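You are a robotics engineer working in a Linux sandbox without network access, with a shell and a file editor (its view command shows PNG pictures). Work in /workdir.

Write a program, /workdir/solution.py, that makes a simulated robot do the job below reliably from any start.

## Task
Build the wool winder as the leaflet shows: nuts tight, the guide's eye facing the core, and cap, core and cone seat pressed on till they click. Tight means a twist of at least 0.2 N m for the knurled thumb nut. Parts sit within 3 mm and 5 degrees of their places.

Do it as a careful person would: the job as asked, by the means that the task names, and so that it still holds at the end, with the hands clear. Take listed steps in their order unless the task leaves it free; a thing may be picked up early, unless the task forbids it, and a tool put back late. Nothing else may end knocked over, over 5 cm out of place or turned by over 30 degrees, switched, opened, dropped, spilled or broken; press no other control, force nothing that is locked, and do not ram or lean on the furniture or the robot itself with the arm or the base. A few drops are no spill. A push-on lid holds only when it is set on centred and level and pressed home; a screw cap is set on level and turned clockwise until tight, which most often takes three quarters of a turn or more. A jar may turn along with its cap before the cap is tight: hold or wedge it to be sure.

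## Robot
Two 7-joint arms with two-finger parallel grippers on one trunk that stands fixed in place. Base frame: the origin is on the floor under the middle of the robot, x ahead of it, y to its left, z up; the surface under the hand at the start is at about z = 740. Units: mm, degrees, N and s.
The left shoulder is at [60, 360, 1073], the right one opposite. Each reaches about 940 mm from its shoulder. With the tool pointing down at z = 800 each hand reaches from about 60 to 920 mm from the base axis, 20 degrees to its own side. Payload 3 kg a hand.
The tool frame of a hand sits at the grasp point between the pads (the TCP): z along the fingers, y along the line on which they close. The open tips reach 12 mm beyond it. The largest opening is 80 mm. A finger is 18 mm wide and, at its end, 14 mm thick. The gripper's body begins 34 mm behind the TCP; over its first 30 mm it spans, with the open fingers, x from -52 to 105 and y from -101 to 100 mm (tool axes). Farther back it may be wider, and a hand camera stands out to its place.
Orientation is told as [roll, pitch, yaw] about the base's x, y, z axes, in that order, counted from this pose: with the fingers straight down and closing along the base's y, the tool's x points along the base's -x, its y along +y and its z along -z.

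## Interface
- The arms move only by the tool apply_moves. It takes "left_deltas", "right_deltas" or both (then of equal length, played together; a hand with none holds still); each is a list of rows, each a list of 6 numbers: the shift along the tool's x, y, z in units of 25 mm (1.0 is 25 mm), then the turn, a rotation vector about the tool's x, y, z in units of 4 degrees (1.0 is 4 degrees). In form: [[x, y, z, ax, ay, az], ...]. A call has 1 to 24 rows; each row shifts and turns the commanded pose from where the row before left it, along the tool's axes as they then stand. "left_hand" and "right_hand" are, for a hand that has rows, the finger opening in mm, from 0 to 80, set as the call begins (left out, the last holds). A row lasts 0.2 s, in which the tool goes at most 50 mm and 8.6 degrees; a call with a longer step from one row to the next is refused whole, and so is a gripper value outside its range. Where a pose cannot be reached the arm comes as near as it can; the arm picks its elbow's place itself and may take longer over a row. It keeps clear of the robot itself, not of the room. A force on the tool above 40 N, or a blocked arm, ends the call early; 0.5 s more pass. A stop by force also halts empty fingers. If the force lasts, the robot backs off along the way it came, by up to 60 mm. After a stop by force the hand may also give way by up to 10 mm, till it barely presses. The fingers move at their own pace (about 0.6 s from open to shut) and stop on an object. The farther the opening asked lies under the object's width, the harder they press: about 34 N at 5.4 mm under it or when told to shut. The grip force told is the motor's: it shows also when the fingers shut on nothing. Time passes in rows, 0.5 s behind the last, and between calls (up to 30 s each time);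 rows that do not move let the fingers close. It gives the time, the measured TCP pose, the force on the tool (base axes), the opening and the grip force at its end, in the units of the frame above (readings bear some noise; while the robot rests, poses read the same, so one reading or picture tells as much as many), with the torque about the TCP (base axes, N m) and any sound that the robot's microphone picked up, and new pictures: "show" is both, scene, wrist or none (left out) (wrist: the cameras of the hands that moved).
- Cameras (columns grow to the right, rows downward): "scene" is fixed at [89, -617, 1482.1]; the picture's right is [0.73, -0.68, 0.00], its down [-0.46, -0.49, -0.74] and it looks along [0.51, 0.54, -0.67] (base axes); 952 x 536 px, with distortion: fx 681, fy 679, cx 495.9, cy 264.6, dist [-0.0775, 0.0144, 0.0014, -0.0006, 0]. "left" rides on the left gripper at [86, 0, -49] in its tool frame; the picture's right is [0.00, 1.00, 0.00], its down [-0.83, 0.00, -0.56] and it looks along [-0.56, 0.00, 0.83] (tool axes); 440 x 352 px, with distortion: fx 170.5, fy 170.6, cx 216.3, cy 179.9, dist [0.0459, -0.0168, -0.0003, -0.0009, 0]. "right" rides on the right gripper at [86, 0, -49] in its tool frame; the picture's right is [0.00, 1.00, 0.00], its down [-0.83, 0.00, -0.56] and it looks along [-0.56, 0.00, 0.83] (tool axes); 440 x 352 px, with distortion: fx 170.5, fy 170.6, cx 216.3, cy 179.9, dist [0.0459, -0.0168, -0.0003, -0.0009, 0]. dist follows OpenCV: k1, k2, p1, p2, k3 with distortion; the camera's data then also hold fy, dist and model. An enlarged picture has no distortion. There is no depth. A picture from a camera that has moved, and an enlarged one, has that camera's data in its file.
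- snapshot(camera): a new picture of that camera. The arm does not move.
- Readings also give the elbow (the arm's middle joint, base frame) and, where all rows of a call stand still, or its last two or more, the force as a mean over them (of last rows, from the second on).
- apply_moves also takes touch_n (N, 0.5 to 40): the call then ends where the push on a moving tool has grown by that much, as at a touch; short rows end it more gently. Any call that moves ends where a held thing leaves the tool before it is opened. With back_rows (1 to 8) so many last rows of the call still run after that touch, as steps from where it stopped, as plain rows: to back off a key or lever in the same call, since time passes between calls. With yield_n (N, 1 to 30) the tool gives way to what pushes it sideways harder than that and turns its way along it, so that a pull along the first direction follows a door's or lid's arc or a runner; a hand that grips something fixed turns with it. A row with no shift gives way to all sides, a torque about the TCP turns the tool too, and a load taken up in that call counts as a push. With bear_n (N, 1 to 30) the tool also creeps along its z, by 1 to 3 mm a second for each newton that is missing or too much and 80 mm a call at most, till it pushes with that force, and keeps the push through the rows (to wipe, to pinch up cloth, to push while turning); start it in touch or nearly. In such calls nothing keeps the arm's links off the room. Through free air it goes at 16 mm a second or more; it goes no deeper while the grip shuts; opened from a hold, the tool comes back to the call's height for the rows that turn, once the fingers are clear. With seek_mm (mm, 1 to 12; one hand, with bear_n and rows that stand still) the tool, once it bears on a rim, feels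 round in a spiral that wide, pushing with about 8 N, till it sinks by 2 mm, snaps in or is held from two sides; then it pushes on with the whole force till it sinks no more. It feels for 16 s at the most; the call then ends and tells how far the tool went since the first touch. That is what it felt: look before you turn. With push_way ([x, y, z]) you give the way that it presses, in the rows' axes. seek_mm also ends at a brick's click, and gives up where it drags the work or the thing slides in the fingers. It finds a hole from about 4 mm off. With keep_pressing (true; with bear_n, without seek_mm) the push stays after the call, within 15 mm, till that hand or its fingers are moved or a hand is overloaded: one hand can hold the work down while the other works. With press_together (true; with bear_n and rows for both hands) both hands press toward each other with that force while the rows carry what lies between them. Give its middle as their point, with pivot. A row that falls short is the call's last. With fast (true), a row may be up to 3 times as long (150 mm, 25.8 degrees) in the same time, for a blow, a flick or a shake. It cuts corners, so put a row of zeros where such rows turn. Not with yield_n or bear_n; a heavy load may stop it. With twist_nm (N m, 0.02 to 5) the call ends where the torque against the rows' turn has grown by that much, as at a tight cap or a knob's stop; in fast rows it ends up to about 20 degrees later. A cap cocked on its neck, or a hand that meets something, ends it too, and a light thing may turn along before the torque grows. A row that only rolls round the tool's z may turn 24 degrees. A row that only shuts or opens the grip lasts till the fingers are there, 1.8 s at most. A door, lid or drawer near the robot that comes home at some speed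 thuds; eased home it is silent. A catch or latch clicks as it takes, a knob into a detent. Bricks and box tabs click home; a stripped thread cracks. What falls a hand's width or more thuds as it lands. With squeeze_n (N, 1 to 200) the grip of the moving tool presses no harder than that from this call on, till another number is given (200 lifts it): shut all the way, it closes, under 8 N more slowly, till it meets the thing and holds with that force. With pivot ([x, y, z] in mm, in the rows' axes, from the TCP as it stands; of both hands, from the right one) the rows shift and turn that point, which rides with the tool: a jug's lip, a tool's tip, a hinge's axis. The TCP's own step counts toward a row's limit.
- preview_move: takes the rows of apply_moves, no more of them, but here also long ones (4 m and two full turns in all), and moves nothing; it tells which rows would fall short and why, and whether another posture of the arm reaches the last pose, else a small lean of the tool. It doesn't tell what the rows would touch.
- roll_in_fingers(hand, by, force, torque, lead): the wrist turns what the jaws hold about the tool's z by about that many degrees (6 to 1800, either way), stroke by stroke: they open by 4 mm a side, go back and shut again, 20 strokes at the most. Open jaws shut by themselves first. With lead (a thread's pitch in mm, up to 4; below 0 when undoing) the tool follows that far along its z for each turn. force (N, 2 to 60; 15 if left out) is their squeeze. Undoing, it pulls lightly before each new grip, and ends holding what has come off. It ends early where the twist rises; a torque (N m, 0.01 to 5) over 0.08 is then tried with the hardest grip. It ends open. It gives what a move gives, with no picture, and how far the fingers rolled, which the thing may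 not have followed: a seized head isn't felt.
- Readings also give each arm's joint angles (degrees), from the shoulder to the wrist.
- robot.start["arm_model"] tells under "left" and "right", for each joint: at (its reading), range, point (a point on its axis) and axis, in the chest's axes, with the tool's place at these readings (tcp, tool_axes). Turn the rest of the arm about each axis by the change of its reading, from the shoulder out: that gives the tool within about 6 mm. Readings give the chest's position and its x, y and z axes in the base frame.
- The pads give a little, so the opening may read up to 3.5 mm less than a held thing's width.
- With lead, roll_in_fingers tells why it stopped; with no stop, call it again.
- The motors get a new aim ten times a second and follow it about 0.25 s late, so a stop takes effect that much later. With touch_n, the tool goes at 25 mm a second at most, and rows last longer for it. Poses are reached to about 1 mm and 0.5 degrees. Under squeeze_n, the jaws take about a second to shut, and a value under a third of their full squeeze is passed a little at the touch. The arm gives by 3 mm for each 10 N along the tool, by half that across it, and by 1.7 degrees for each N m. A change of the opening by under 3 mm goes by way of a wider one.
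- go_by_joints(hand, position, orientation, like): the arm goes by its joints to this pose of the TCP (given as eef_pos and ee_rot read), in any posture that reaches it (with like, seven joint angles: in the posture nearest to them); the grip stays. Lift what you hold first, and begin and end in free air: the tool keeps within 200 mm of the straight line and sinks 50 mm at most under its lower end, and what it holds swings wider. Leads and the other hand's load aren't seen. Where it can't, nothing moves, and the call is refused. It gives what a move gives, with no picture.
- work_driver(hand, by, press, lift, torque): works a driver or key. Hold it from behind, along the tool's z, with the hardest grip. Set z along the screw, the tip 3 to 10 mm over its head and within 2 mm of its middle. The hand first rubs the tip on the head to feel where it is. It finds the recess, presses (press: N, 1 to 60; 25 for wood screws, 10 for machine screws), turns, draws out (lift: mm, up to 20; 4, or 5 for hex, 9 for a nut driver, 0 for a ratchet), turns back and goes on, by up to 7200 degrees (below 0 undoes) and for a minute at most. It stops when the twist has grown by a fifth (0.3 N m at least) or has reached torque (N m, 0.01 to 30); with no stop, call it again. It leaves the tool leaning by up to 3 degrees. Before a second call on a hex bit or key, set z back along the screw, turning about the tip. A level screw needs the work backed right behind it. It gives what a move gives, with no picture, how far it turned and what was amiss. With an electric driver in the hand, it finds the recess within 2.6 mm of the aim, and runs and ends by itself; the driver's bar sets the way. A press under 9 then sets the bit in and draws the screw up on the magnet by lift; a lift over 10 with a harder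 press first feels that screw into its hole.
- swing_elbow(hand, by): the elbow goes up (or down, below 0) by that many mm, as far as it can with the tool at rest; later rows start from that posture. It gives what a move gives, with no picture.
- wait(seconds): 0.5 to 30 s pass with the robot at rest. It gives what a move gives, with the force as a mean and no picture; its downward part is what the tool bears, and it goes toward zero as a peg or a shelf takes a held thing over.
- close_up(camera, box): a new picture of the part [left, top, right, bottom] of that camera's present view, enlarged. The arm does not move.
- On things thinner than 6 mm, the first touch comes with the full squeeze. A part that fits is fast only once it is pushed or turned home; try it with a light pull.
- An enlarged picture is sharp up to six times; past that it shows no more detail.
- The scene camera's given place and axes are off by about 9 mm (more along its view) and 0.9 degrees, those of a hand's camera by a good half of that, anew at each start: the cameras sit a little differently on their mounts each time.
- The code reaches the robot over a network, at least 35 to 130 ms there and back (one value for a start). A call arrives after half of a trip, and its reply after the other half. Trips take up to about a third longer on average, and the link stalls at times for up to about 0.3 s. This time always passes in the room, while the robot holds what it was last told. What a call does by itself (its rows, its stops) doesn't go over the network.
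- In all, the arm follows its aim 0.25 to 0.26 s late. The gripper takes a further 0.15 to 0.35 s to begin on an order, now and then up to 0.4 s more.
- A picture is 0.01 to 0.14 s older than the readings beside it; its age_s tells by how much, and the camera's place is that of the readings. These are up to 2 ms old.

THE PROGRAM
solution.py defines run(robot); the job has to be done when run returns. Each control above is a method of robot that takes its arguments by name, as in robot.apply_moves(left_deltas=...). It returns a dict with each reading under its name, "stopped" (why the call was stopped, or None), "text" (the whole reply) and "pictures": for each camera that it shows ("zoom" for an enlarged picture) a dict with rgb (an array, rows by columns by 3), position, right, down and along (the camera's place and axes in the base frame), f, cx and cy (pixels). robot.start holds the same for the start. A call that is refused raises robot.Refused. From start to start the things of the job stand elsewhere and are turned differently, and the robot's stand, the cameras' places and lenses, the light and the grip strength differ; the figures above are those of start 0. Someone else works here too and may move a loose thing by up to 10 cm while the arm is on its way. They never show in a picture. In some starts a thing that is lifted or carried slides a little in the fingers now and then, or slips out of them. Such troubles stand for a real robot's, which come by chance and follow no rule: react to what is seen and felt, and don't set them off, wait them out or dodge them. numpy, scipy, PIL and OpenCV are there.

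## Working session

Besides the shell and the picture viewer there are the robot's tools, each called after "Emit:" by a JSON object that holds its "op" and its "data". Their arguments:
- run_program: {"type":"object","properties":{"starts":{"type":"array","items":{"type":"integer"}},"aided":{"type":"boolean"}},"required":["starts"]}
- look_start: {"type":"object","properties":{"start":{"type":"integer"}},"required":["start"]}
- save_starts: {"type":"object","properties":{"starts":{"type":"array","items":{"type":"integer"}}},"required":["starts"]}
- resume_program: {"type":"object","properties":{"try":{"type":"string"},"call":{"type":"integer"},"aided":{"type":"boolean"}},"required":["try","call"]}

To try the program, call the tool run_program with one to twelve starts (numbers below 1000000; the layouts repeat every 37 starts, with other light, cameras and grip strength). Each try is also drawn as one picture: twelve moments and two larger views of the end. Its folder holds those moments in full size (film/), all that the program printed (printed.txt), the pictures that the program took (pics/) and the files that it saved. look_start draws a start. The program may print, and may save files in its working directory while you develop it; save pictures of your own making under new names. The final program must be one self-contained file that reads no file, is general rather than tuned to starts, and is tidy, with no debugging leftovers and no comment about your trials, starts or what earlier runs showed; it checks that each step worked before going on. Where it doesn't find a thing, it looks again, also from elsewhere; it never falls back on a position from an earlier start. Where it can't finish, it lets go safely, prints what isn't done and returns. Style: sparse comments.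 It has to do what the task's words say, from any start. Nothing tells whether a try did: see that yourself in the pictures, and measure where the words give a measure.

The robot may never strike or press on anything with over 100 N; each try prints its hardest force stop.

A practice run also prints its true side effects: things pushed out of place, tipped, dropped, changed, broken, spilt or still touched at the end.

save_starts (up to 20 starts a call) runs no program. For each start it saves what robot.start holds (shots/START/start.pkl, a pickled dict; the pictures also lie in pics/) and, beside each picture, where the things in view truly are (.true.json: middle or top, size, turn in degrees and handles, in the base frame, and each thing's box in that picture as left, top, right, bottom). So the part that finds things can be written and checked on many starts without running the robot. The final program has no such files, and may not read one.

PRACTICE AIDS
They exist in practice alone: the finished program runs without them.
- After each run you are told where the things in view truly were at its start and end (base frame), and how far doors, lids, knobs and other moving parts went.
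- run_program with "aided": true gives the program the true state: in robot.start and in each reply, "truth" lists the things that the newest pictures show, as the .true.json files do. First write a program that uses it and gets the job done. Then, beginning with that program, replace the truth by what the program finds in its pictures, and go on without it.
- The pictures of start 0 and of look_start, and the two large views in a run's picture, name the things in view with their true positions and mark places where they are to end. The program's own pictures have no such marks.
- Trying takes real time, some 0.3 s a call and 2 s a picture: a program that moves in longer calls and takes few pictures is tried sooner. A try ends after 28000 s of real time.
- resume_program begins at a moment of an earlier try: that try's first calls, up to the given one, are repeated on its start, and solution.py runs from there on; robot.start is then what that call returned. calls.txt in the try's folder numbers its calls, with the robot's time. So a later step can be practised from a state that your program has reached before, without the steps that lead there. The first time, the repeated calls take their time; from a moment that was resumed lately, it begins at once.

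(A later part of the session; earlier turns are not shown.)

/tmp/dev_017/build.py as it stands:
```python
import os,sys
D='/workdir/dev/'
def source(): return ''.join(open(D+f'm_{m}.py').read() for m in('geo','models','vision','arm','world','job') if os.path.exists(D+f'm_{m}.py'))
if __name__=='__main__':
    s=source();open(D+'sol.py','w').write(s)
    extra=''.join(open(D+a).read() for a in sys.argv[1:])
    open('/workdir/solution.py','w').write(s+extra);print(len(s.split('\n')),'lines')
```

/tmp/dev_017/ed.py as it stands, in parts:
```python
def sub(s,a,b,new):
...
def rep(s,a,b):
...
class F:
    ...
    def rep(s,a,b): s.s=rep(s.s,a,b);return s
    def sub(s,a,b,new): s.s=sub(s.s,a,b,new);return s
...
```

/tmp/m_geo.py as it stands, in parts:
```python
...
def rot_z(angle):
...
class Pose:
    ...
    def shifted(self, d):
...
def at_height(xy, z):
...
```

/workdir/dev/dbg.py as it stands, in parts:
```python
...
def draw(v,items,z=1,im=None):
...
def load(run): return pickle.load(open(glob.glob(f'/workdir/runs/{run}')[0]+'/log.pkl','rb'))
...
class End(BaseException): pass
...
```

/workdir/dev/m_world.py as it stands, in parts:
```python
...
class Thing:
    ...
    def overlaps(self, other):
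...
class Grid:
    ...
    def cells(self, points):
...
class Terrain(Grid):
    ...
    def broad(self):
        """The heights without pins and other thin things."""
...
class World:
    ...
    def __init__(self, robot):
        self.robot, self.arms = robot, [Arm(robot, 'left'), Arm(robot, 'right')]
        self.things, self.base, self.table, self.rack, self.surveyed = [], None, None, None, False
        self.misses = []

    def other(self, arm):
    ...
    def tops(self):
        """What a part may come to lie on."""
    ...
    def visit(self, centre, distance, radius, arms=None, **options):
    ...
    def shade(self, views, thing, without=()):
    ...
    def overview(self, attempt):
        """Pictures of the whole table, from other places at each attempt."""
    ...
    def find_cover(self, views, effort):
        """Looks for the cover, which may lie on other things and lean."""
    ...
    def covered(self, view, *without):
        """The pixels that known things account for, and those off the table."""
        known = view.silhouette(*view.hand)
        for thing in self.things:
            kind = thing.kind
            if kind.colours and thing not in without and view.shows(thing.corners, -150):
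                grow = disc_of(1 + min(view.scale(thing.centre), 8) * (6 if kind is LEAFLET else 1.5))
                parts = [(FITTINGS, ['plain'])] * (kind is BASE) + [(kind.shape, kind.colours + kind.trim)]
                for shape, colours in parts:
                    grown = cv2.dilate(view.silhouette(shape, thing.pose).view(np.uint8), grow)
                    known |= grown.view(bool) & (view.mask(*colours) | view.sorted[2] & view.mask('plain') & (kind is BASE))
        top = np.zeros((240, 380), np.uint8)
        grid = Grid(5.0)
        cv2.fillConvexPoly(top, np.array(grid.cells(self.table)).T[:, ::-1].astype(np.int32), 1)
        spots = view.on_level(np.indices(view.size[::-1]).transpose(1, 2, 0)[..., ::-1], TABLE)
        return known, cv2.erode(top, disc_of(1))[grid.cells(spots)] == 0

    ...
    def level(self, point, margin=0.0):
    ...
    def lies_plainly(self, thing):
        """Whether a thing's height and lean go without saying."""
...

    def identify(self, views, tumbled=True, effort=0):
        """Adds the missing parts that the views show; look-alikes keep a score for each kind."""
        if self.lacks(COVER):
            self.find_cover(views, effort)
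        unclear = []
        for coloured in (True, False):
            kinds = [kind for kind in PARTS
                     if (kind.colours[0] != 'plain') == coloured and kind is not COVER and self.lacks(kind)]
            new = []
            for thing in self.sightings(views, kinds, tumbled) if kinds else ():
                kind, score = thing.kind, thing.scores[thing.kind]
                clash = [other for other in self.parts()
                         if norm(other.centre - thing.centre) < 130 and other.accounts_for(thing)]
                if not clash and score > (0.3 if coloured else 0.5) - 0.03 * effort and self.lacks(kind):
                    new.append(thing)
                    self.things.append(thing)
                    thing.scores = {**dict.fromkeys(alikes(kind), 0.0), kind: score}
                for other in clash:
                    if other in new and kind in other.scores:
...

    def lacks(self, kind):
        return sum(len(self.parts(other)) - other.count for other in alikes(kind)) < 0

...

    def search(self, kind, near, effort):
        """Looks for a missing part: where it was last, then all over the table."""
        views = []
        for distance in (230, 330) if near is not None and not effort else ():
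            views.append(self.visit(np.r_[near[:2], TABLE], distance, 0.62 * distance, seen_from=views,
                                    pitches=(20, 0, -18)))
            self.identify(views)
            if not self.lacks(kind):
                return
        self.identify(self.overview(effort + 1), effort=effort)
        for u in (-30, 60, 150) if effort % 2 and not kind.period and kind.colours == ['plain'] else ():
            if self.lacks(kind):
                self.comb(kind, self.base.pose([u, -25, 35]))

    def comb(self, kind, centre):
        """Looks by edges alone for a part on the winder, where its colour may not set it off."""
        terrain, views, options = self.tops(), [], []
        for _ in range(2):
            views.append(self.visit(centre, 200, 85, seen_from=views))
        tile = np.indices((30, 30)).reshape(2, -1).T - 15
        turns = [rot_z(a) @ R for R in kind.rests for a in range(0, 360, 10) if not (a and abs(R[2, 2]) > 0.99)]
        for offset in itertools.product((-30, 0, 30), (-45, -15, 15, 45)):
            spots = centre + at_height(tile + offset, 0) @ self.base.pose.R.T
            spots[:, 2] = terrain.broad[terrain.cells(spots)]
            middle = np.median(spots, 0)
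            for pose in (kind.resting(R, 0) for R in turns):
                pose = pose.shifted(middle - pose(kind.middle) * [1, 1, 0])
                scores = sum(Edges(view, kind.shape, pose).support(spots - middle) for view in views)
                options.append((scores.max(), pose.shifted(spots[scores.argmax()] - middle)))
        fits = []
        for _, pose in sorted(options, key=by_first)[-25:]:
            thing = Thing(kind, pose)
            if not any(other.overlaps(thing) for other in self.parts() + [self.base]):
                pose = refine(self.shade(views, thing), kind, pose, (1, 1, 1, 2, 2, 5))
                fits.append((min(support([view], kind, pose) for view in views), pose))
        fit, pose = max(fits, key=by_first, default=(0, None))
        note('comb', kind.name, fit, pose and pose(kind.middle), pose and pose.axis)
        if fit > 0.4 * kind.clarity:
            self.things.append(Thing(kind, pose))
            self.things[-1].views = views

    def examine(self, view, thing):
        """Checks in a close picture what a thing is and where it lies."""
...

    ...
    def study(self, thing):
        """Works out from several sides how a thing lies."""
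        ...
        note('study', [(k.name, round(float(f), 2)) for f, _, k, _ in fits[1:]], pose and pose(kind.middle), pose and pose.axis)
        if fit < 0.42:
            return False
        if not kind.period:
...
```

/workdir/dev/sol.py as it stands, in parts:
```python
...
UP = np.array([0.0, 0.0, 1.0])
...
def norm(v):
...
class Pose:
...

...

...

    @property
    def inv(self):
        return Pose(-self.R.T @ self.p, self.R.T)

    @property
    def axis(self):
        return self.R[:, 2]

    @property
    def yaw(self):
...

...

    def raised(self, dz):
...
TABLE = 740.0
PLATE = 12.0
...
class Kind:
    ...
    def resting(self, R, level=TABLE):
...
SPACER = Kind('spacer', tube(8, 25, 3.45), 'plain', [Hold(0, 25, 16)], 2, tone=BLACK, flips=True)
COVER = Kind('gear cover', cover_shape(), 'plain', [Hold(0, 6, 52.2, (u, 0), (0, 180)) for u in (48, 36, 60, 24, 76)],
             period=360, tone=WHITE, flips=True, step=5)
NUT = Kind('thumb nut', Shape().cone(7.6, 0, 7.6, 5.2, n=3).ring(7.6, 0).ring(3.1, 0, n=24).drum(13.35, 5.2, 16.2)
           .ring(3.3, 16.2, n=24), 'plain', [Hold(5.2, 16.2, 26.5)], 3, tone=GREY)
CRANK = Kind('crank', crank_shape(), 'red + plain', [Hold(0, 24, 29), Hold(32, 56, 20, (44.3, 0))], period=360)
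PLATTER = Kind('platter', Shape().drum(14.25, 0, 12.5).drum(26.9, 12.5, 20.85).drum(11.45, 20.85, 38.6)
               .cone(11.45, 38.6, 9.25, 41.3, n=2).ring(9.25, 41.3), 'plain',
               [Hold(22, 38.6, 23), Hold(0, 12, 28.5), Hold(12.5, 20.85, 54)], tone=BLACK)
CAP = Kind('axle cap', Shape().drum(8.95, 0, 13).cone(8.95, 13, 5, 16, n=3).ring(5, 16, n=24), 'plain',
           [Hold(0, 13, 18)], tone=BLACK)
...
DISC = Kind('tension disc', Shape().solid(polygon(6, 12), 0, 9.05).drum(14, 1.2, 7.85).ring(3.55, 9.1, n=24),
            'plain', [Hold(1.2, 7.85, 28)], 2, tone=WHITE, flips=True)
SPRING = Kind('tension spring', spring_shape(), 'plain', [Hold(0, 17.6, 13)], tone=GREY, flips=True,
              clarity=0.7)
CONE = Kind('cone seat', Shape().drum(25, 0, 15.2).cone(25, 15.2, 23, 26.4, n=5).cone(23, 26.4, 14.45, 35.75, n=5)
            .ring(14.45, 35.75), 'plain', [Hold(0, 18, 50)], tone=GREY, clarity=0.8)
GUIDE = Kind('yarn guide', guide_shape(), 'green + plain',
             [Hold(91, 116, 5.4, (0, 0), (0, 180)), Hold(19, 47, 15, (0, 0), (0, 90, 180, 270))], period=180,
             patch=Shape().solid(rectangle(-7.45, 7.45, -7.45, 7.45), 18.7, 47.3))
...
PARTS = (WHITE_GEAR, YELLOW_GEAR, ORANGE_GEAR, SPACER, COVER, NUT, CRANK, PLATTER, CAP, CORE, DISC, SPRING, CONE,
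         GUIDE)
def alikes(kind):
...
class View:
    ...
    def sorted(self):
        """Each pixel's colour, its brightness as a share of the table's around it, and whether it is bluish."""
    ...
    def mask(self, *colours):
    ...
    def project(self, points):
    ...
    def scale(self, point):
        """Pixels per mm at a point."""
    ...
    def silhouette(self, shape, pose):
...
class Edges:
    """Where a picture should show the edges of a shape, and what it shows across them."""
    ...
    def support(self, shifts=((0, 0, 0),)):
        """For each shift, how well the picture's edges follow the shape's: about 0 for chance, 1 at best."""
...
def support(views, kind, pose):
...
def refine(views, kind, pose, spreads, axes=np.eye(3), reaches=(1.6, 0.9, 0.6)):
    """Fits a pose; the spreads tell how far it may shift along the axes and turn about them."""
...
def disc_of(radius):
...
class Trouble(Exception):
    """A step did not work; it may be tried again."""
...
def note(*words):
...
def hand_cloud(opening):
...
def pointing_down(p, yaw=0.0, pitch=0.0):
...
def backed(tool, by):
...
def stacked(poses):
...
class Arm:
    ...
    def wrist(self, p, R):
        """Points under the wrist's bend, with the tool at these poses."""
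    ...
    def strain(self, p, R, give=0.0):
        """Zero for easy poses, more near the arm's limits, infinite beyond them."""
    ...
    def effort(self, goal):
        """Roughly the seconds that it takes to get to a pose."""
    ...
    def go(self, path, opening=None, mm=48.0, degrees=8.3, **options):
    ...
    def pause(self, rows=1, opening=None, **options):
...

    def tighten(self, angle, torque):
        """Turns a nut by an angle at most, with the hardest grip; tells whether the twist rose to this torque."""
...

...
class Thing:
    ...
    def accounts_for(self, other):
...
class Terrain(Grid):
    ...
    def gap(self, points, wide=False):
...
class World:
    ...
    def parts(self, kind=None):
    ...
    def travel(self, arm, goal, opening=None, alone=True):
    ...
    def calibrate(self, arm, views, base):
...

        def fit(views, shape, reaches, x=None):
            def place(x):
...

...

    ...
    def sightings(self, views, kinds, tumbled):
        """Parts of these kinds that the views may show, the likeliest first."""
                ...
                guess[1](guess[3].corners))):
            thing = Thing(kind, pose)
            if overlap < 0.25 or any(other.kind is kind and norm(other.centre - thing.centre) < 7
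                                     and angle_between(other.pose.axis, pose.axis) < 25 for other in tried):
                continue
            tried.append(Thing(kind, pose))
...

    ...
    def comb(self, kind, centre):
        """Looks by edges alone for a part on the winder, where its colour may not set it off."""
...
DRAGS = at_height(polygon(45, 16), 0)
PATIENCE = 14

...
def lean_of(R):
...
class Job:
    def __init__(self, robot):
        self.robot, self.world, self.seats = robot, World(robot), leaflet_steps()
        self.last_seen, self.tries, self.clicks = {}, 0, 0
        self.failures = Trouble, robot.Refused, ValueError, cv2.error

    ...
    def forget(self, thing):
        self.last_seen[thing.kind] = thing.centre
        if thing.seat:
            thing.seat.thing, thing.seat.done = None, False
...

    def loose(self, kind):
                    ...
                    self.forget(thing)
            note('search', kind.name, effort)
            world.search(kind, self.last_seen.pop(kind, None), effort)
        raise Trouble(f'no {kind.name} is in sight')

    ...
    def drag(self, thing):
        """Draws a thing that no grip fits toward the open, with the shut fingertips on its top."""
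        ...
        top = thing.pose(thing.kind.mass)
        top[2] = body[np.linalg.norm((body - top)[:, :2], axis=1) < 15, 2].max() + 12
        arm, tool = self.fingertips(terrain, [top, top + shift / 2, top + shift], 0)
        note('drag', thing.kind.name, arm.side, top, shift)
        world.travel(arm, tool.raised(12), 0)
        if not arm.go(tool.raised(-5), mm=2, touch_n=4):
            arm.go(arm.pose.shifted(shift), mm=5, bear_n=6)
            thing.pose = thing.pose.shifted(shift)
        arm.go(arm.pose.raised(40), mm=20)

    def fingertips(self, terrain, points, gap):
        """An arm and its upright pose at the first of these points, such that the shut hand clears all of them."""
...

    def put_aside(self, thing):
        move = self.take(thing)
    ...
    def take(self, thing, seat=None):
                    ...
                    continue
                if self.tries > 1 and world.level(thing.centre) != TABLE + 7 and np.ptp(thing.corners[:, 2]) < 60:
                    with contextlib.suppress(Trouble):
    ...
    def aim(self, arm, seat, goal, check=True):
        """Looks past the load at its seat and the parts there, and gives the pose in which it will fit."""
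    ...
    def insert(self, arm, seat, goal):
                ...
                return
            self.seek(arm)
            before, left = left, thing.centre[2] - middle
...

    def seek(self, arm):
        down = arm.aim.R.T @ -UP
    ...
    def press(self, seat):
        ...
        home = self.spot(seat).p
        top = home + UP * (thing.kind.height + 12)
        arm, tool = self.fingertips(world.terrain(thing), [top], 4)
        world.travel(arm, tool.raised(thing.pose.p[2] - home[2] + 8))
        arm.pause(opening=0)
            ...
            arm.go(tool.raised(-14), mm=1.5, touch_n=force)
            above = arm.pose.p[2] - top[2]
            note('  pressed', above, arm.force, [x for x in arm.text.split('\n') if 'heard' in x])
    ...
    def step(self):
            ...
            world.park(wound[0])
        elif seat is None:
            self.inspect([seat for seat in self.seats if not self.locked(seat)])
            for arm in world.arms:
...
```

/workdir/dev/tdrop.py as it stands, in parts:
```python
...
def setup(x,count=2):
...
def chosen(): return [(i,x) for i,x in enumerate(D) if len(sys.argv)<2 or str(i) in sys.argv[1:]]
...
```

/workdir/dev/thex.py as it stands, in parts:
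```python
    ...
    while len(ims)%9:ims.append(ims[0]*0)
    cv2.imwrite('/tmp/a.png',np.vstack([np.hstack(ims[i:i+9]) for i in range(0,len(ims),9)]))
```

```bash
cd /workdir/dev; export OMP_NUM_THREADS=1 OPENBLAS_NUM_THREADS=1; cat > /tmp/q.py <<'E'
import sys;sys.path.insert(0,'/workdir/dev')
from dbg import *
D=pickle.load(open('drops.pkl','rb'))
for i,x in enumerate(D):
    base=Pose(*[t[1] for t in x['state']['things'] if t[0]=='base'][0]);T=x['truth']
    print(i,x['run'],x['n'],x['kind'],base.inv(np.array(T['centre'])).round(),'tilt',T['tilt'],'drop',base.inv(x['drop']).round(),len(x['reads']))
p=D[0]['reads'][0][2];print(cv2.imdecode(p['rgb'],1).shape)
E
python /tmp/q.py; cd /workdir/runs; for d in 01[5-9]* 02*; do echo -n "$d:$(grep -c 'Slipped(.the' $d/notes.txt) "; done
```

```text
0 019_start10 224 thumb nut [-121. -108.    8.] tilt 0 drop [-29. -61.  63.] 4
1 019_start10 418 thumb nut [ -28. -136.    8.] tilt 0 drop [  81. -117.   55.] 20
2 019_start11 269 platter [ 439. -135.   20.] tilt 130 drop [ 410. -150.   88.] 3
3 023_start40 171 thumb nut [-23.   0.  79.] tilt 0 drop [103.  75.  60.] 4
4 023_start41 70 orange gear [  4. -76.  34.] tilt 0 drop [97. -1. 94.] 3
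5 023_start51 95 orange gear [133.  34.  34.] tilt 0 drop [117.  19.  99.] 3
6 023_start51 123 spacer [ -75. -143.    7.] tilt 90 drop [-45. -42.  90.] 4
7 024_start39 620 yarn guide [ 57. -69.  71.] tilt 0 drop [ 57. -69. 151.] 24
8 024_start42 569 yarn guide [ 127. -190.   59.] tilt 0 drop [ 123. -189.  154.] 18
9 024_start76 307 crank [ 16. -19.  85.] tilt 21 drop [-10. -21.  67.] 24
10 025_start46 106 spacer [43. -2. 31.] tilt 90 drop [ 15. -17.  91.] 12
11 025_start46 303 thumb nut [29.  4. 51.] tilt 0 drop [30.  3. 81.] 24
12 025_start46 380 crank [-22. -76.  25.] tilt 88 drop [ 16. -50.  82.] 4
13 025_start46 481 core [ 32. -65.  53.] tilt 0 drop [ 38. -59. 100.] 3
14 025_start46 527 tension disc [145. -53.  16.] tilt 0 drop [145. -51. 101.] 24
15 025_start47 59 yellow gear [ 85. -25.  38.] tilt 90 drop [ 14. -10. 117.] 9
16 025_start47 340 crank [ 31. 149.  24.] tilt 23 drop [30. -1. 94.] 3
17 025_start47 400 axle cap [29. -7. 51.] tilt 0 drop [34. -3. 72.] 24
18 025_start48 89 spacer [-59. -13.  19.] tilt 90 drop [-37. -15.  89.] 5
19 025_start48 96 spacer [-59. -13.  19.] tilt 90 drop [-100.   -4.   86.] 5
20 025_start48 422 platter [32. -2. 79.] tilt 0 drop [ 32.  -2. 123.] 4
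21 025_start48 462 axle cap [31. -2. 67.] tilt 0 drop [ 30.  -2. 104.] 24
22 025_start54 86 spacer [-41. -20.  24.] tilt 0 drop [-41. -20.  84.] 3
23 025_start54 350 platter [ 83. -40.  39.] tilt 162 drop [ 29.   6. 122.] 9
24 025_start54 428 axle cap [ 36. -13.  52.] tilt 88 drop [ 26.  -2. 105.] 24
25 025_start55 56 yellow gear [-116.  -35.   15.] tilt 9 drop [-13. -56.  73.] 4
26 025_start55 118 spacer [ 15. -25.  36.] tilt 0 drop [ 15. -27.  68.] 16
27 025_start55 363 crank [-38. -66.  25.] tilt 88 drop [ 18. -48.  72.] 4
28 025_start55 461 core [ 40. -64.  53.] tilt 0 drop [ 39. -65.  96.] 3
29 025_start55 505 tension disc [148. -48.  16.] tilt 0 drop [148. -49. 116.] 24
30 025_start56 59 yellow gear [ 69. -56.  25.] tilt 167 drop [ 15.  -9. 116.] 5
31 025_start56 323 crank [ 63. -65.  25.] tilt 88 drop [37.  4. 99.] 4
32 025_start56 416 axle cap [28. 16. 51.] tilt 0 drop [35.  5. 97.] 24
(351, 440, 3)
015_start15:0 015_start17:0 016_start15:0 016_start17:0 016_start18:0 016_start3:0 017_start0:0 017_start12:0 017_start14:0 017_start3:0 018_start1:0 018_start2:4 018_start4:0 018_start5:4 019_start10:2 019_start11:1 019_start38:0 019_start49:0 019_start6:1 019_start7:0 019_start8:0 019_start9:0 020_start7: 021_start7:0 021_start8:0 022_start10:0 022_start13:0 022_start15:0 022_start16:0 022_start17:0 022_start18:0 022_start19:0 022_start38:0 022_start6:0 022_start7:0 023_start15:0 023_start37:0 023_start39:0 023_start40:1 023_start41:1 023_start42:0 023_start44:0 023_start45:0 023_start50:0 023_start51:3 023_start52:0 023_start86:0 024_start37:0 024_start39:1 024_start41:0 024_start42:0 024_start45:0 024_start76:1 025_start46:0 025_start47:0 025_start48:1 025_start54:0 025_start55:1 025_start56:0 grep: 020_start7/notes.txt: No such file or directory
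```

```bash
cd /workdir/dev; export OMP_NUM_THREADS=1 OPENBLAS_NUM_THREADS=1; cat > tcomb.py <<'E'
from tdrop import *
import sol
for i,x in chosen():
    j,w,kind,c,V=setup(x);t0=time.process_time()
    it=iter(V);w.visit=lambda *a,**k:next(it)
    out=[];sol.note=lambda *a:out.append(a)
    w.comb(kind,np.r_[x['drop'][:2],TABLE+35])
    o=out[-1];print(i,kind.name,'fit %.2f'%o[2],'err',None if o[3] is None else (o[3]-c).round(),o[4],[round(v.scale(c),1) for v in V],'%.0fs'%(time.process_time()-t0),flush=True)
E
python tcomb.py 10 11 14 17 18 21 22 24 26 29 32
cat > /tmp/q.py <<'E'
import sys;sys.path.insert(0,'/workdir/dev')
from tdrop import *
ims=[]
for i,x in chosen():
    j,w,kind,c,V=setup(x)
    for v in V:
        im=v.rgb[...,::-1].copy();p=v.project(c).astype(int);cv2.circle(im,tuple(p),int(28*v.scale(c)),(255,0,255),1);cv2.putText(im,str(i),(5,20),0,.7,(0,0,255),2);ims.append(im[:351])
cv2.imwrite('/tmp/a.png',np.vstack([np.hstack(ims[k:k+4]) for k in range(0,len(ims),4)]))
E
python /tmp/q.py 11 14 17 21 26 32
```

```text
10 spacer fit 0.71 err [-1. -0.  1.] [ 0.99 -0.17 -0.  ] [np.float64(1.5), np.float64(3.9)] 4s
11 thumb nut fit 0.00 err [25.  5.  5.] [-0.94  0.34  0.  ] [np.float64(1.5), np.float64(4.9)] 5s
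14 tension disc fit 0.00 err [-5. 16.  9.] [ 0. -1. -0.] [np.float64(2.2), np.float64(0.6)] 2s
17 axle cap fit 0.29 err [-21.  40.   1.] [-0.59  0.18 -0.79] [np.float64(1.5), np.float64(4.3)] 5s
18 spacer fit 0.59 err [1. 0. 1.] [-0.07  1.    0.01] [np.float64(1.4), np.float64(4.1)] 4s
21 axle cap fit 0.00 err [ 29.  12. -15.] [ 0.31  0.95 -0.01] [np.float64(1.5), np.float64(19.1)] 5s
22 spacer fit 0.68 err [ 0.  1. -0.] [ 0.04 -0.02  1.  ] [np.float64(1.4), np.float64(4.4)] 4s
24 axle cap fit 0.00 err [38. -4.  0.] [ 0.33 -0.51 -0.8 ] [np.float64(1.4), np.float64(2.4)] 5s
26 spacer fit 0.00 err [-46.  32. -17.] [ 1. -0. -0.] [np.float64(1.5), np.float64(204.1)] 2s
29 tension disc fit 0.92 err [0. 1. 0.] [ 0. -0.  1.] [np.float64(1.3), np.float64(4.0)] 4s
32 axle cap fit 0.70 err [4. 4. 1.] [ 0.01 -0.   -1.  ] [np.float64(1.5), np.float64(3.9)] 6s
```

View /tmp/a.png

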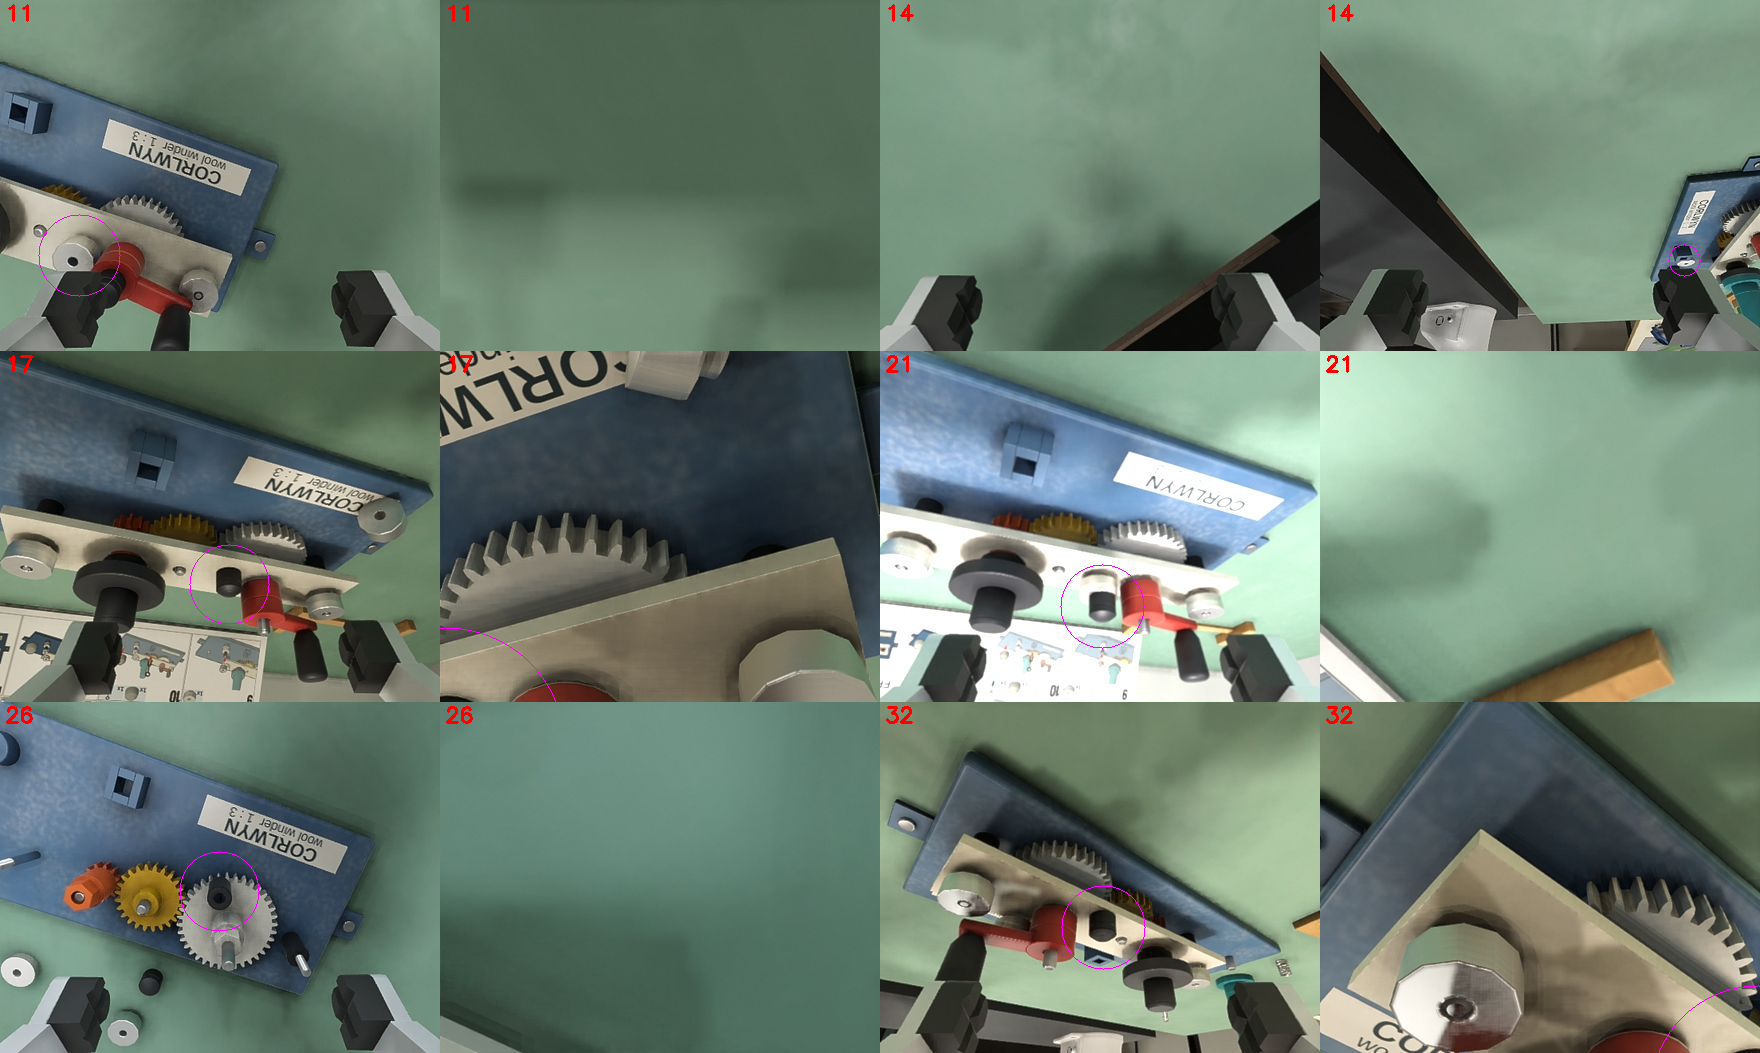

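```bash
cd /workdir/dev; export OMP_NUM_THREADS=1 OPENBLAS_NUM_THREADS=1; cat > /tmp/q.py <<'E'
import sys;sys.path.insert(0,'/workdir/dev')
from tdrop import *
ims=[]
for i,x in chosen():
    j,w,kind,c,V=setup(x,1);v=V[0]
    S=[t for t in w.sightings(V,alikes(kind),True) if not any(o.accounts_for(t) for o in w.parts())];U=[]
    for t in S:
        if all(norm(t.centre-u.centre)>25 for u in U) and t.scores[t.kind]>0.45:U.append(t)
    v.blockers=[v.hand];im=draw(v,[(t.kind.shape,t.pose) for t in U],1.5)
    for t in U:
        cv2.drawContours(im,[(k*1.5).astype(int) for k in cv2.findContours(t.blob.mask.astype(np.uint8),0,1)[0]],-1,(0,255,255),1)
        cv2.putText(im,'%s %.2f'%(t.kind.name[-6:],t.scores[t.kind]),tuple((v.project(t.centre)*1.5+10).astype(int)),0,.6,(0,0,255),2)
    cv2.putText(im,str(i),(5,20),0,.7,(0,0,255),2);ims.append(im[:525,:660])
cv2.imwrite('/tmp/a.png',np.vstack([np.hstack(ims[k:k+3]) for k in range(0,len(ims),3)]))
E
python /tmp/q.py 11 17 21 24 26 32
```

```text
(no output)
```

View /tmp/a.png

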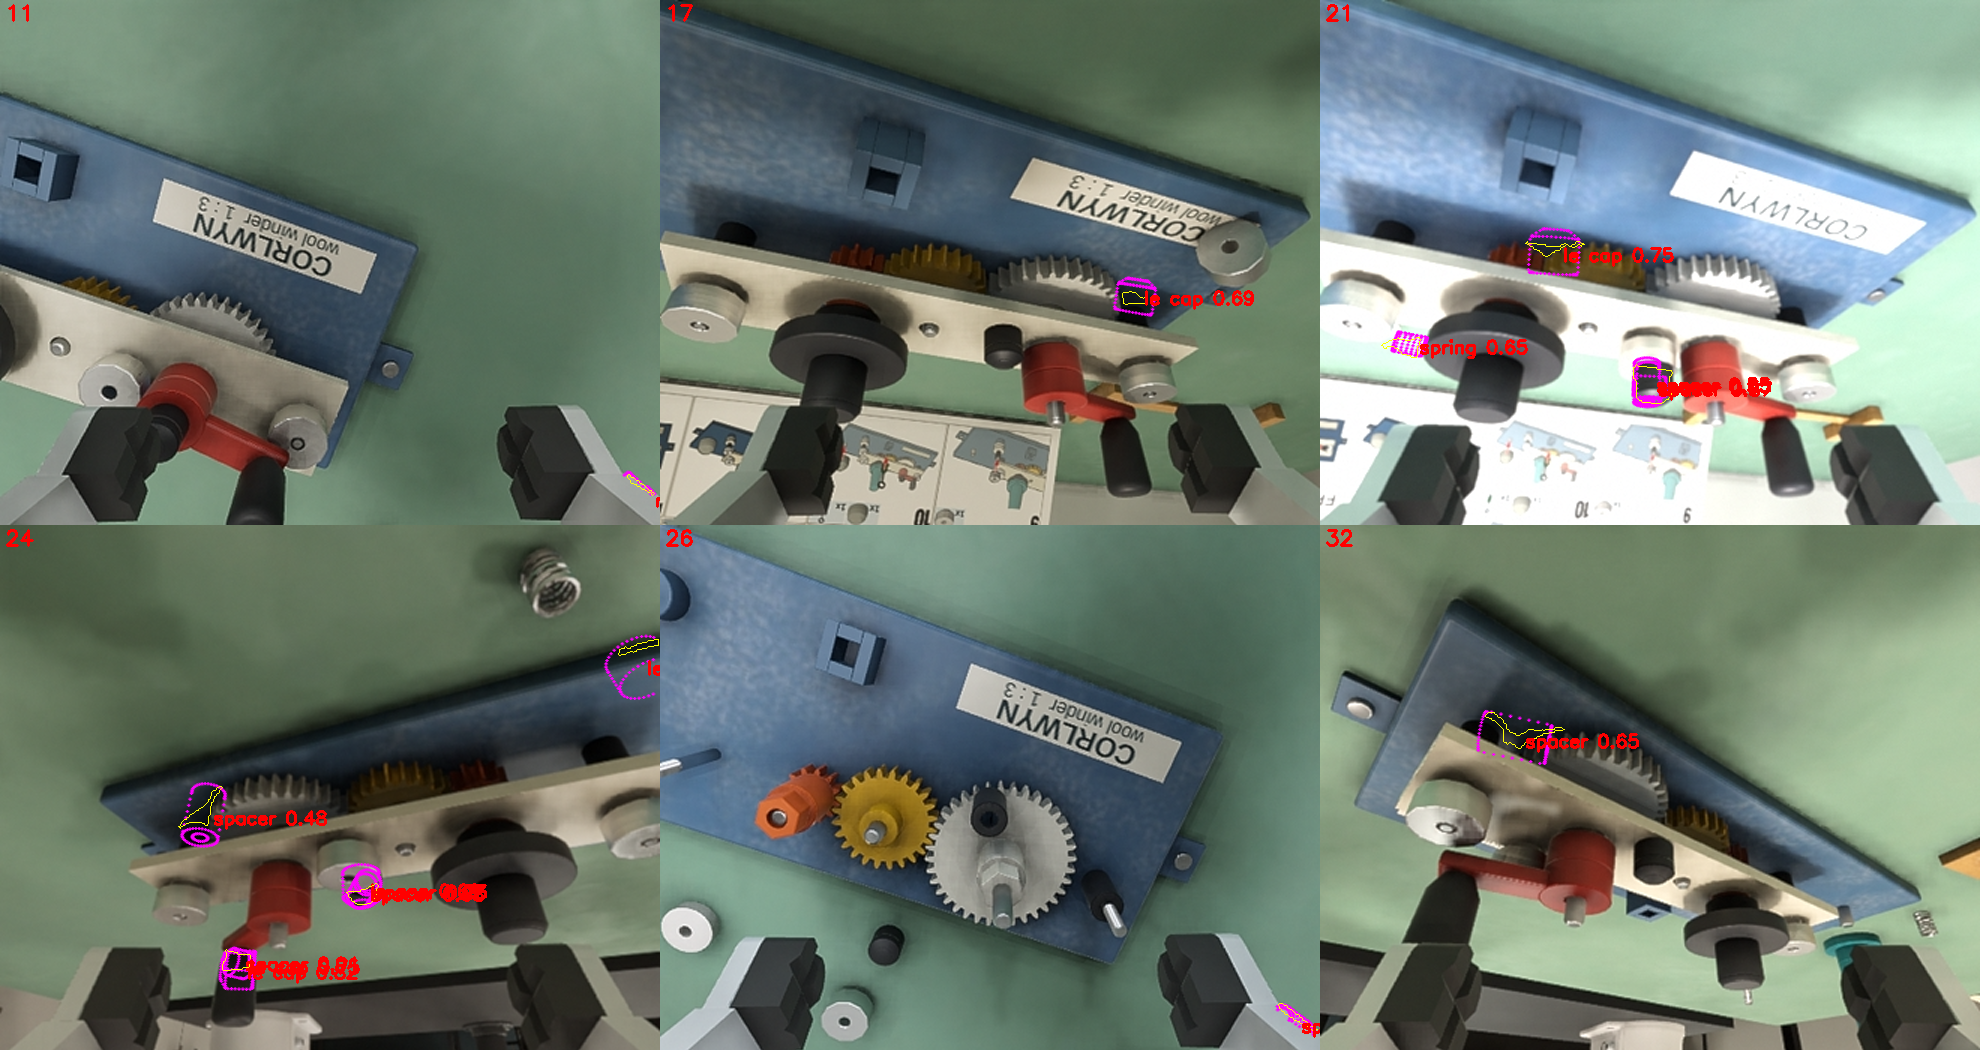

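```bash
cd /workdir/dev; export OMP_NUM_THREADS=1 OPENBLAS_NUM_THREADS=1; mkdir -p bak026; cp m_*.py bak026/; cat > /tmp/e.py <<'E'
import sys;sys.path.insert(0,'/workdir/dev')
from ed import F
with F('world') as f:
    f.rep("        self.misses = []\n","        self.misses, self.phantoms = [], []\n")
    f.rep("""        known = view.silhouette(*view.hand)
        for thing in self.things:""","""        known = cv2.dilate(view.silhouette(*view.hand).view(np.uint8), disc_of(view.focal / 55)).view(bool)
        for thing in self.things:""")
    a=f.s.index("    def identify(");b=f.s.index("    def lacks(")
    f.s=f.s[:a]+'''    def admit(self, sightings, least):
        """Adds the sightings that nothing else accounts for; look-alikes keep a score for each kind."""
        new = []
        for thing in [thing for thing in sightings if thing not in self.things]:
            kind, score = thing.kind, thing.scores[thing.kind]
            clash = [other for other in self.parts() + self.phantoms
                     if norm(other.centre - thing.centre) < 130 and other.accounts_for(thing)]
            if not clash and score > least and self.lacks(kind):
                new.append(thing)
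                self.things.append(thing)
                thing.scores = {**dict.fromkeys(alikes(kind), 0.0), kind: score}
            for other in clash:
                if other in new and kind in other.scores:
                    other.scores[kind] = max(other.scores[kind], score)
        return new

    def identify(self, views, tumbled=True, effort=0):
        """Adds the missing parts that the views show, and takes a closer look at the doubtful ones."""
        if self.lacks(COVER):
            self.find_cover(views, effort)
        for coloured, least in ((True, 0.3), (False, 0.5)):
            kinds = [kind for kind in PARTS
                     if (kind.colours[0] != 'plain') == coloured and kind is not COVER and self.lacks(kind)]
            sightings = self.sightings(views, kinds, tumbled) if kinds else []
            for _ in range(3):
                for thing in self.admit(sightings, least - 0.03 * effort):
                    if (thing.kind is CRANK or tumbled and not self.lies_plainly(thing)) and not self.study(thing):
                        self.things.remove(thing)
                        self.phantoms.append(thing)

'''+f.s[b:]
    a=f.s.index("    def search(");b=f.s.index("    def examine(")
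    f.s=f.s[:a]+'''    def search(self, kind, near, effort):
        """Looks for a missing part: where it was last, then all over the table."""
        views, self.phantoms = [], []
        for distance in (230, 330) if near is not None and not effort else ():
            views.append(self.visit(np.r_[near[:2], TABLE], distance, 0.62 * distance, seen_from=views,
                                    pitches=(20, 0, -18)))
            self.identify(views)
            if distance < 300 and self.level(near, 40) == TABLE + PLATE:
                self.comb(kind, self.base.pose.inv(near)[0])
            if not self.lacks(kind):
                return
        self.identify(self.overview(effort + 1), effort=effort)
        for u in (-30, 80, 190) * (effort % 2):
            self.comb(kind, u)

    def comb(self, kind, u):
        """Looks by edges alone for a part on a stretch of the winder, where its colour may not set it off."""
        if not self.lacks(kind) or kind.period or kind.colours != ['plain']:
            return
        centre, terrain, views, options = self.base.pose([u, -25, 35]), self.tops(), [], []
        for _ in range(2):
            views.append(self.visit(centre, 200, 85, seen_from=views, pitches=(15, 0, 30)))
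        tile = np.indices((30, 30)).reshape(2, -1).T - 15
        turns = [rot_z(a) @ R for R in kind.rests for a in range(0, 360, 10) if not (a and abs(R[2, 2]) > 0.99)]
        for offset in itertools.product((-45, -15, 15, 45), repeat=2):
            spots = centre + at_height(tile + offset, 0) @ self.base.pose.R.T
            spots[:, 2] = terrain.broad[terrain.cells(spots)]
            middle = np.median(spots, 0)
            for pose in (kind.resting(R, 0) for R in turns):
                pose = pose.shifted(middle - pose(kind.middle) * [1, 1, 0])
                scores = sum(Edges(view, kind.shape, pose).support(spots - middle) for view in views)
                options.append((scores.max(), pose.shifted(spots[scores.argmax()] - middle)))
        fits = []
        for _, pose in sorted(options, key=by_first)[-25:]:
            if self.vacant(Thing(kind, pose)):
                pose = refine(self.shade(views, Thing(kind, pose)), kind, pose, (1, 1, 1, 2, 2, 5))
                fits.append((min(support([view], kind, pose) for view in views), pose))
        fit, pose = max(fits, key=by_first, default=(0, None))
        note('comb', kind.name, fit, pose and pose(kind.middle), pose and pose.axis, [v.scale(centre) for v in views])
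        if fit > 0.4 * kind.clarity:
            self.things.append(Thing(kind, pose))
            self.things[-1].views = views

    def vacant(self, thing, *without):
        return not any(other.overlaps(thing) for other in self.parts() + [self.base] if other not in without)

'''+f.s[b:]
    f.rep("""        if fit < 0.42:
            return False""","""        if fit < 0.42 or kind.colours == ['plain'] and not self.vacant(Thing(kind, pose), thing):
            return False""")
with F('job') as f:
    f.rep("""        elif seat is None:
""","""        elif lost := [kind for kind in self.last_seen if world.lacks(kind)]:
            note('search', lost[0].name, 0)
            world.search(lost[0], self.last_seen.pop(lost[0]), 0)
        elif seat is None:
""")
E
python /tmp/e.py; cat ed.py; grep -n "def overlaps" -A4 m_world.py; grep -n "def distance" -A14 m_geo.py
```

```text
def sub(s,a,b,new):
    assert s.count(a)==1,(a,s.count(a))
    i=s.index(a);j=s.index(b,i+1) if b else len(s)
    return s[:i]+new+s[j:]
def rep(s,a,b):
    assert s.count(a)==1,(a,s.count(a));return s.replace(a,b)
class F:
    def __init__(s,n): s.n=f'/workdir/dev/m_{n}.py';s.s=open(s.n).read()
    def rep(s,a,b): s.s=rep(s.s,a,b);return s
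    def sub(s,a,b,new): s.s=sub(s.s,a,b,new);return s
    def __enter__(s): return s
    def __exit__(s,e,*a):
        if e is None: open(s.n,'w').write(s.s)
18:    def overlaps(self, other):
19-        inner = other.pose(0.7 * (other.kind.cloud[::7] - other.kind.middle) + other.kind.middle)
20-        return self.kind.shape.distance(self.pose.inv(inner)).min() < 0
21-
22-    def accounts_for(self, other):
229:    def distance(self, points):
230-        """A lower bound of each point's distance from the body."""
231-        planes, starts = self.faces
232-        d = planes[:, :3] @ points.T.astype(np.float32) + planes[:, 3:]
233-        return np.min([d[a:b].max(0) for a, b in zip(starts, starts[1:])], 0)
234-
235-    def cloud(self, step):
236-        """Points on the surface, about a step apart."""
237-        points = []
238-        for piece in self.pieces:
239-            low, high = np.split(piece, 2)
240-            for a, b, c, d in zip(low, np.roll(low, -1, 0), high, np.roll(high, -1, 0)):
241-                for face in ((a, b, c, d), (a, b, low.mean(0), low.mean(0)), (c, d, high.mean(0), high.mean(0))):
242-                    points.append(patch(*face, step))
243-        return thinned(np.vstack(points), 0.6 * step)
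```

```bash
cd /workdir/dev; export OMP_NUM_THREADS=1 OPENBLAS_NUM_THREADS=1; cat > /tmp/e.py <<'E'
import sys;sys.path.insert(0,'/workdir/dev')
from ed import F
with F('world') as f:
    f.sub("    def search(","    def comb(",'''    def search(self, kind, effort=0, near=None):
        """Looks for a missing part: where it was last, then all over the table."""
        views, self.phantoms = [], []
        note('search', kind.name, effort)
        for distance in (230, 330) * (near is not None):
            views.append(self.visit(np.r_[near[:2], TABLE], distance, 0.62 * distance, seen_from=views,
                                    pitches=(20, 0, -18)))
            self.identify(views)
            if len(views) == 1 and self.level(near, 40) == TABLE + PLATE:
                self.comb(kind, self.base.pose.inv(near)[0])
            if not self.lacks(kind):
                return
        self.identify(self.overview(effort + 1), effort=effort)
        for u in (-30, 80, 190) * (effort % 2):
            self.comb(kind, u)

''')
    f.rep("""            if self.vacant(Thing(kind, pose)):
                pose = refine(self.shade(views, Thing(kind, pose)), kind, pose, (1, 1, 1, 2, 2, 5))
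""","""            thing = Thing(kind, pose)
            if not any(other.overlaps(thing) for other in self.parts() + [self.base]):
                pose = refine(self.shade(views, thing), kind, pose, (1, 1, 1, 2, 2, 5))
""")
    f.sub("    def vacant(","    def examine(","")
    f.rep("""        if fit < 0.42 or kind.colours == ['plain'] and not self.vacant(Thing(kind, pose), thing):
            return False""","""        if fit < 0.42 or kind in ROUND_PLAIN and any(other.overlaps(Thing(kind, pose))
                                                     for other in self.parts() if other is not thing):
            return False""")
    f.rep("if not self.lacks(kind) or kind.period or kind.colours != ['plain']:","if not self.lacks(kind) or kind not in ROUND_PLAIN:")
with F('models') as f:
    f.rep("""         GUIDE)

""","""         GUIDE)
ROUND_PLAIN = (SPACER, NUT, PLATTER, CAP, DISC, SPRING, CONE)

""")
with F('job') as f:
    f.rep("""        elif lost := [kind for kind in self.last_seen if world.lacks(kind)]:
            note('search', lost[0].name, 0)
            world.search(lost[0], self.last_seen.pop(lost[0]), 0)
""","""        elif self.lost and world.lacks(self.lost.kind):
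            thing, self.lost = self.lost, None
            world.search(thing.kind, near=thing.centre)
""")
    f.rep("self.last_seen, self.tries, self.clicks = {}, 0, 0","self.lost, self.tries, self.clicks = None, 0, 0")
    f.rep("        self.last_seen[thing.kind] = thing.centre\n","        self.lost = thing\n")
    f.rep("""            note('search', kind.name, effort)
            world.search(kind, self.last_seen.pop(kind, None), effort)
""","""            world.search(kind, effort)
""")
    f.rep("PATIENCE = 14","PATIENCE = 22")
    f.rep("if self.tries > 1 and","if self.tries > 2 and")
    f.rep("""        arm, tool = self.fingertips(terrain, [top, top + shift / 2, top + shift], 0)
""","""        arm, tool = self.fingertips(terrain, [top, top + shift / 2, top + shift], 0, (0, -20, 20, -35, 35, -50, 50))
""")
    f.rep("""        world.travel(arm, tool.raised(12), 0)
        if not arm.go(tool.raised(-5), mm=2, touch_n=4):
            arm.go(arm.pose.shifted(shift), mm=5, bear_n=6)
""","""        world.travel(arm, backed(tool, 45), 0)
        arm.go(backed(tool, 12), mm=12)
        if not arm.go(backed(tool, -6), mm=2, touch_n=4):
            arm.go(arm.pose.shifted(shift), mm=5, bear_n=6, **arm.downward)
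""")
    f.rep("        arm.go(arm.pose.raised(40), mm=20)\n","        arm.go([arm.pose.raised(5), backed(arm.pose.raised(5), 40)], mm=20)\n")
    f.sub("    def fingertips(","    def put_aside(",'''    def fingertips(self, terrain, points, gap, pitches=(0,)):
        """An arm and its pose with the shut fingertips at the first of these points, such that it clears all of them."""
        options = []
        for arm, yaw, pitch in itertools.product(self.world.arms, range(0, 360, 15), pitches):
            tools = [pointing_down(point + UP * (15 if pitch else 12), yaw, pitch) for point in points]
            cost = arm.strain(*stacked(tools)).max() + arm.effort(tools[0]) + abs(pitch) / 10
            if np.isfinite(cost) and all(terrain.gap(np.r_[tool(hand_cloud(2 * gap)), arm.wrist(tool.p, tool.R)]) > gap
                                         for tool in tools + [backed(tools[0], 20)]):
                options.append((cost, arm, tools[0]))
        if not options:
            raise Trouble('no fingertip can get there')
        return min(options, key=by_first)[1:]

''')
    f.rep("< 15, 2].max() + 12\n","< 15, 2].max()\n")
    f.rep("        top = home + UP * (thing.kind.height + 12)\n        arm, tool = self.fingertips(world.terrain(thing), [top], 4)\n",
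          "        arm, tool = self.fingertips(world.terrain(thing), [home + UP * thing.kind.height], 4)\n")
    f.rep("above = arm.pose.p[2] - top[2]","above = arm.pose.p[2] - tool.p[2]")
    f.sub("    def seek(","    def fit(","")
    f.s=f.s.replace("self.seek(arm)","arm.seek()")
with F('arm') as f:
    f.rep("    def tighten(",'''    @property
    def downward(self):
        down = self.aim.R.T @ -UP
        return {'push_way': down.tolist()} if down[2] < 0.999 else {}

    def seek(self):
        self.pause(2, bear_n=8, seek_mm=4, **self.downward)

    def tighten(''')
E
python /tmp/e.py; python build.py hook.py; cat > /tmp/q.py <<'E'
import sys;sys.path.insert(0,'/workdir/dev')
from tdrop import *
import sol
sol.note=lambda *a:print(*a)
for i,x in chosen():
    j,w,kind,c,V=setup(x,1);t0=time.process_time()
    t=Thing(kind,Pose(c-kind.middle));w.things.append(t);t.scores={kind:2}
    def tr(arm,tool,o): print(arm.side,'lean',lean_of(tool.R),tool.R[:,2]@w.base.pose.R);raise End()
    w.travel=tr
    try:j.drag(t)
    except (End,Trouble) as e:print(repr(e))
    print(i,kind.name,w.base.pose.inv(t.centre),'%.0fs'%(time.process_time()-t0))
E
python /tmp/q.py 11 14 17 26 29 32
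```

```text
2381 lines
Trouble('no fingertip can get there')
11 thumb nut [28.53  3.62 51.07] 0s
drag tension disc right [569.   -45.   760.52] [-45.   0.   0.]
right lean 0.0 [ 0. -0. -1.]
End()
14 tension disc [145.49 -53.49  16.11] 0s
drag axle cap right [615.  73. 799.] [-41.57 -17.22   0.  ]
right lean 0.0 [ 0.  0. -1.]
End()
17 axle cap [28.85 -6.58 50.98] 0s
drag spacer right [596.   36.  788.5] [-41.57 -17.22   0.  ]
right lean 0.0 [ 0. -0. -1.]
End()
26 spacer [ 14.87 -25.48  36.  ] 0s
Trouble('no fingertip can get there')
29 tension disc [147.85 -47.63  16.05] 0s
drag axle cap left [638. 123. 799.] [ 41.57 -17.22   0.  ]
left lean 0.0 [ 0. -0. -1.]
End()
32 axle cap [27.76 16.06 51.03] 0s
```

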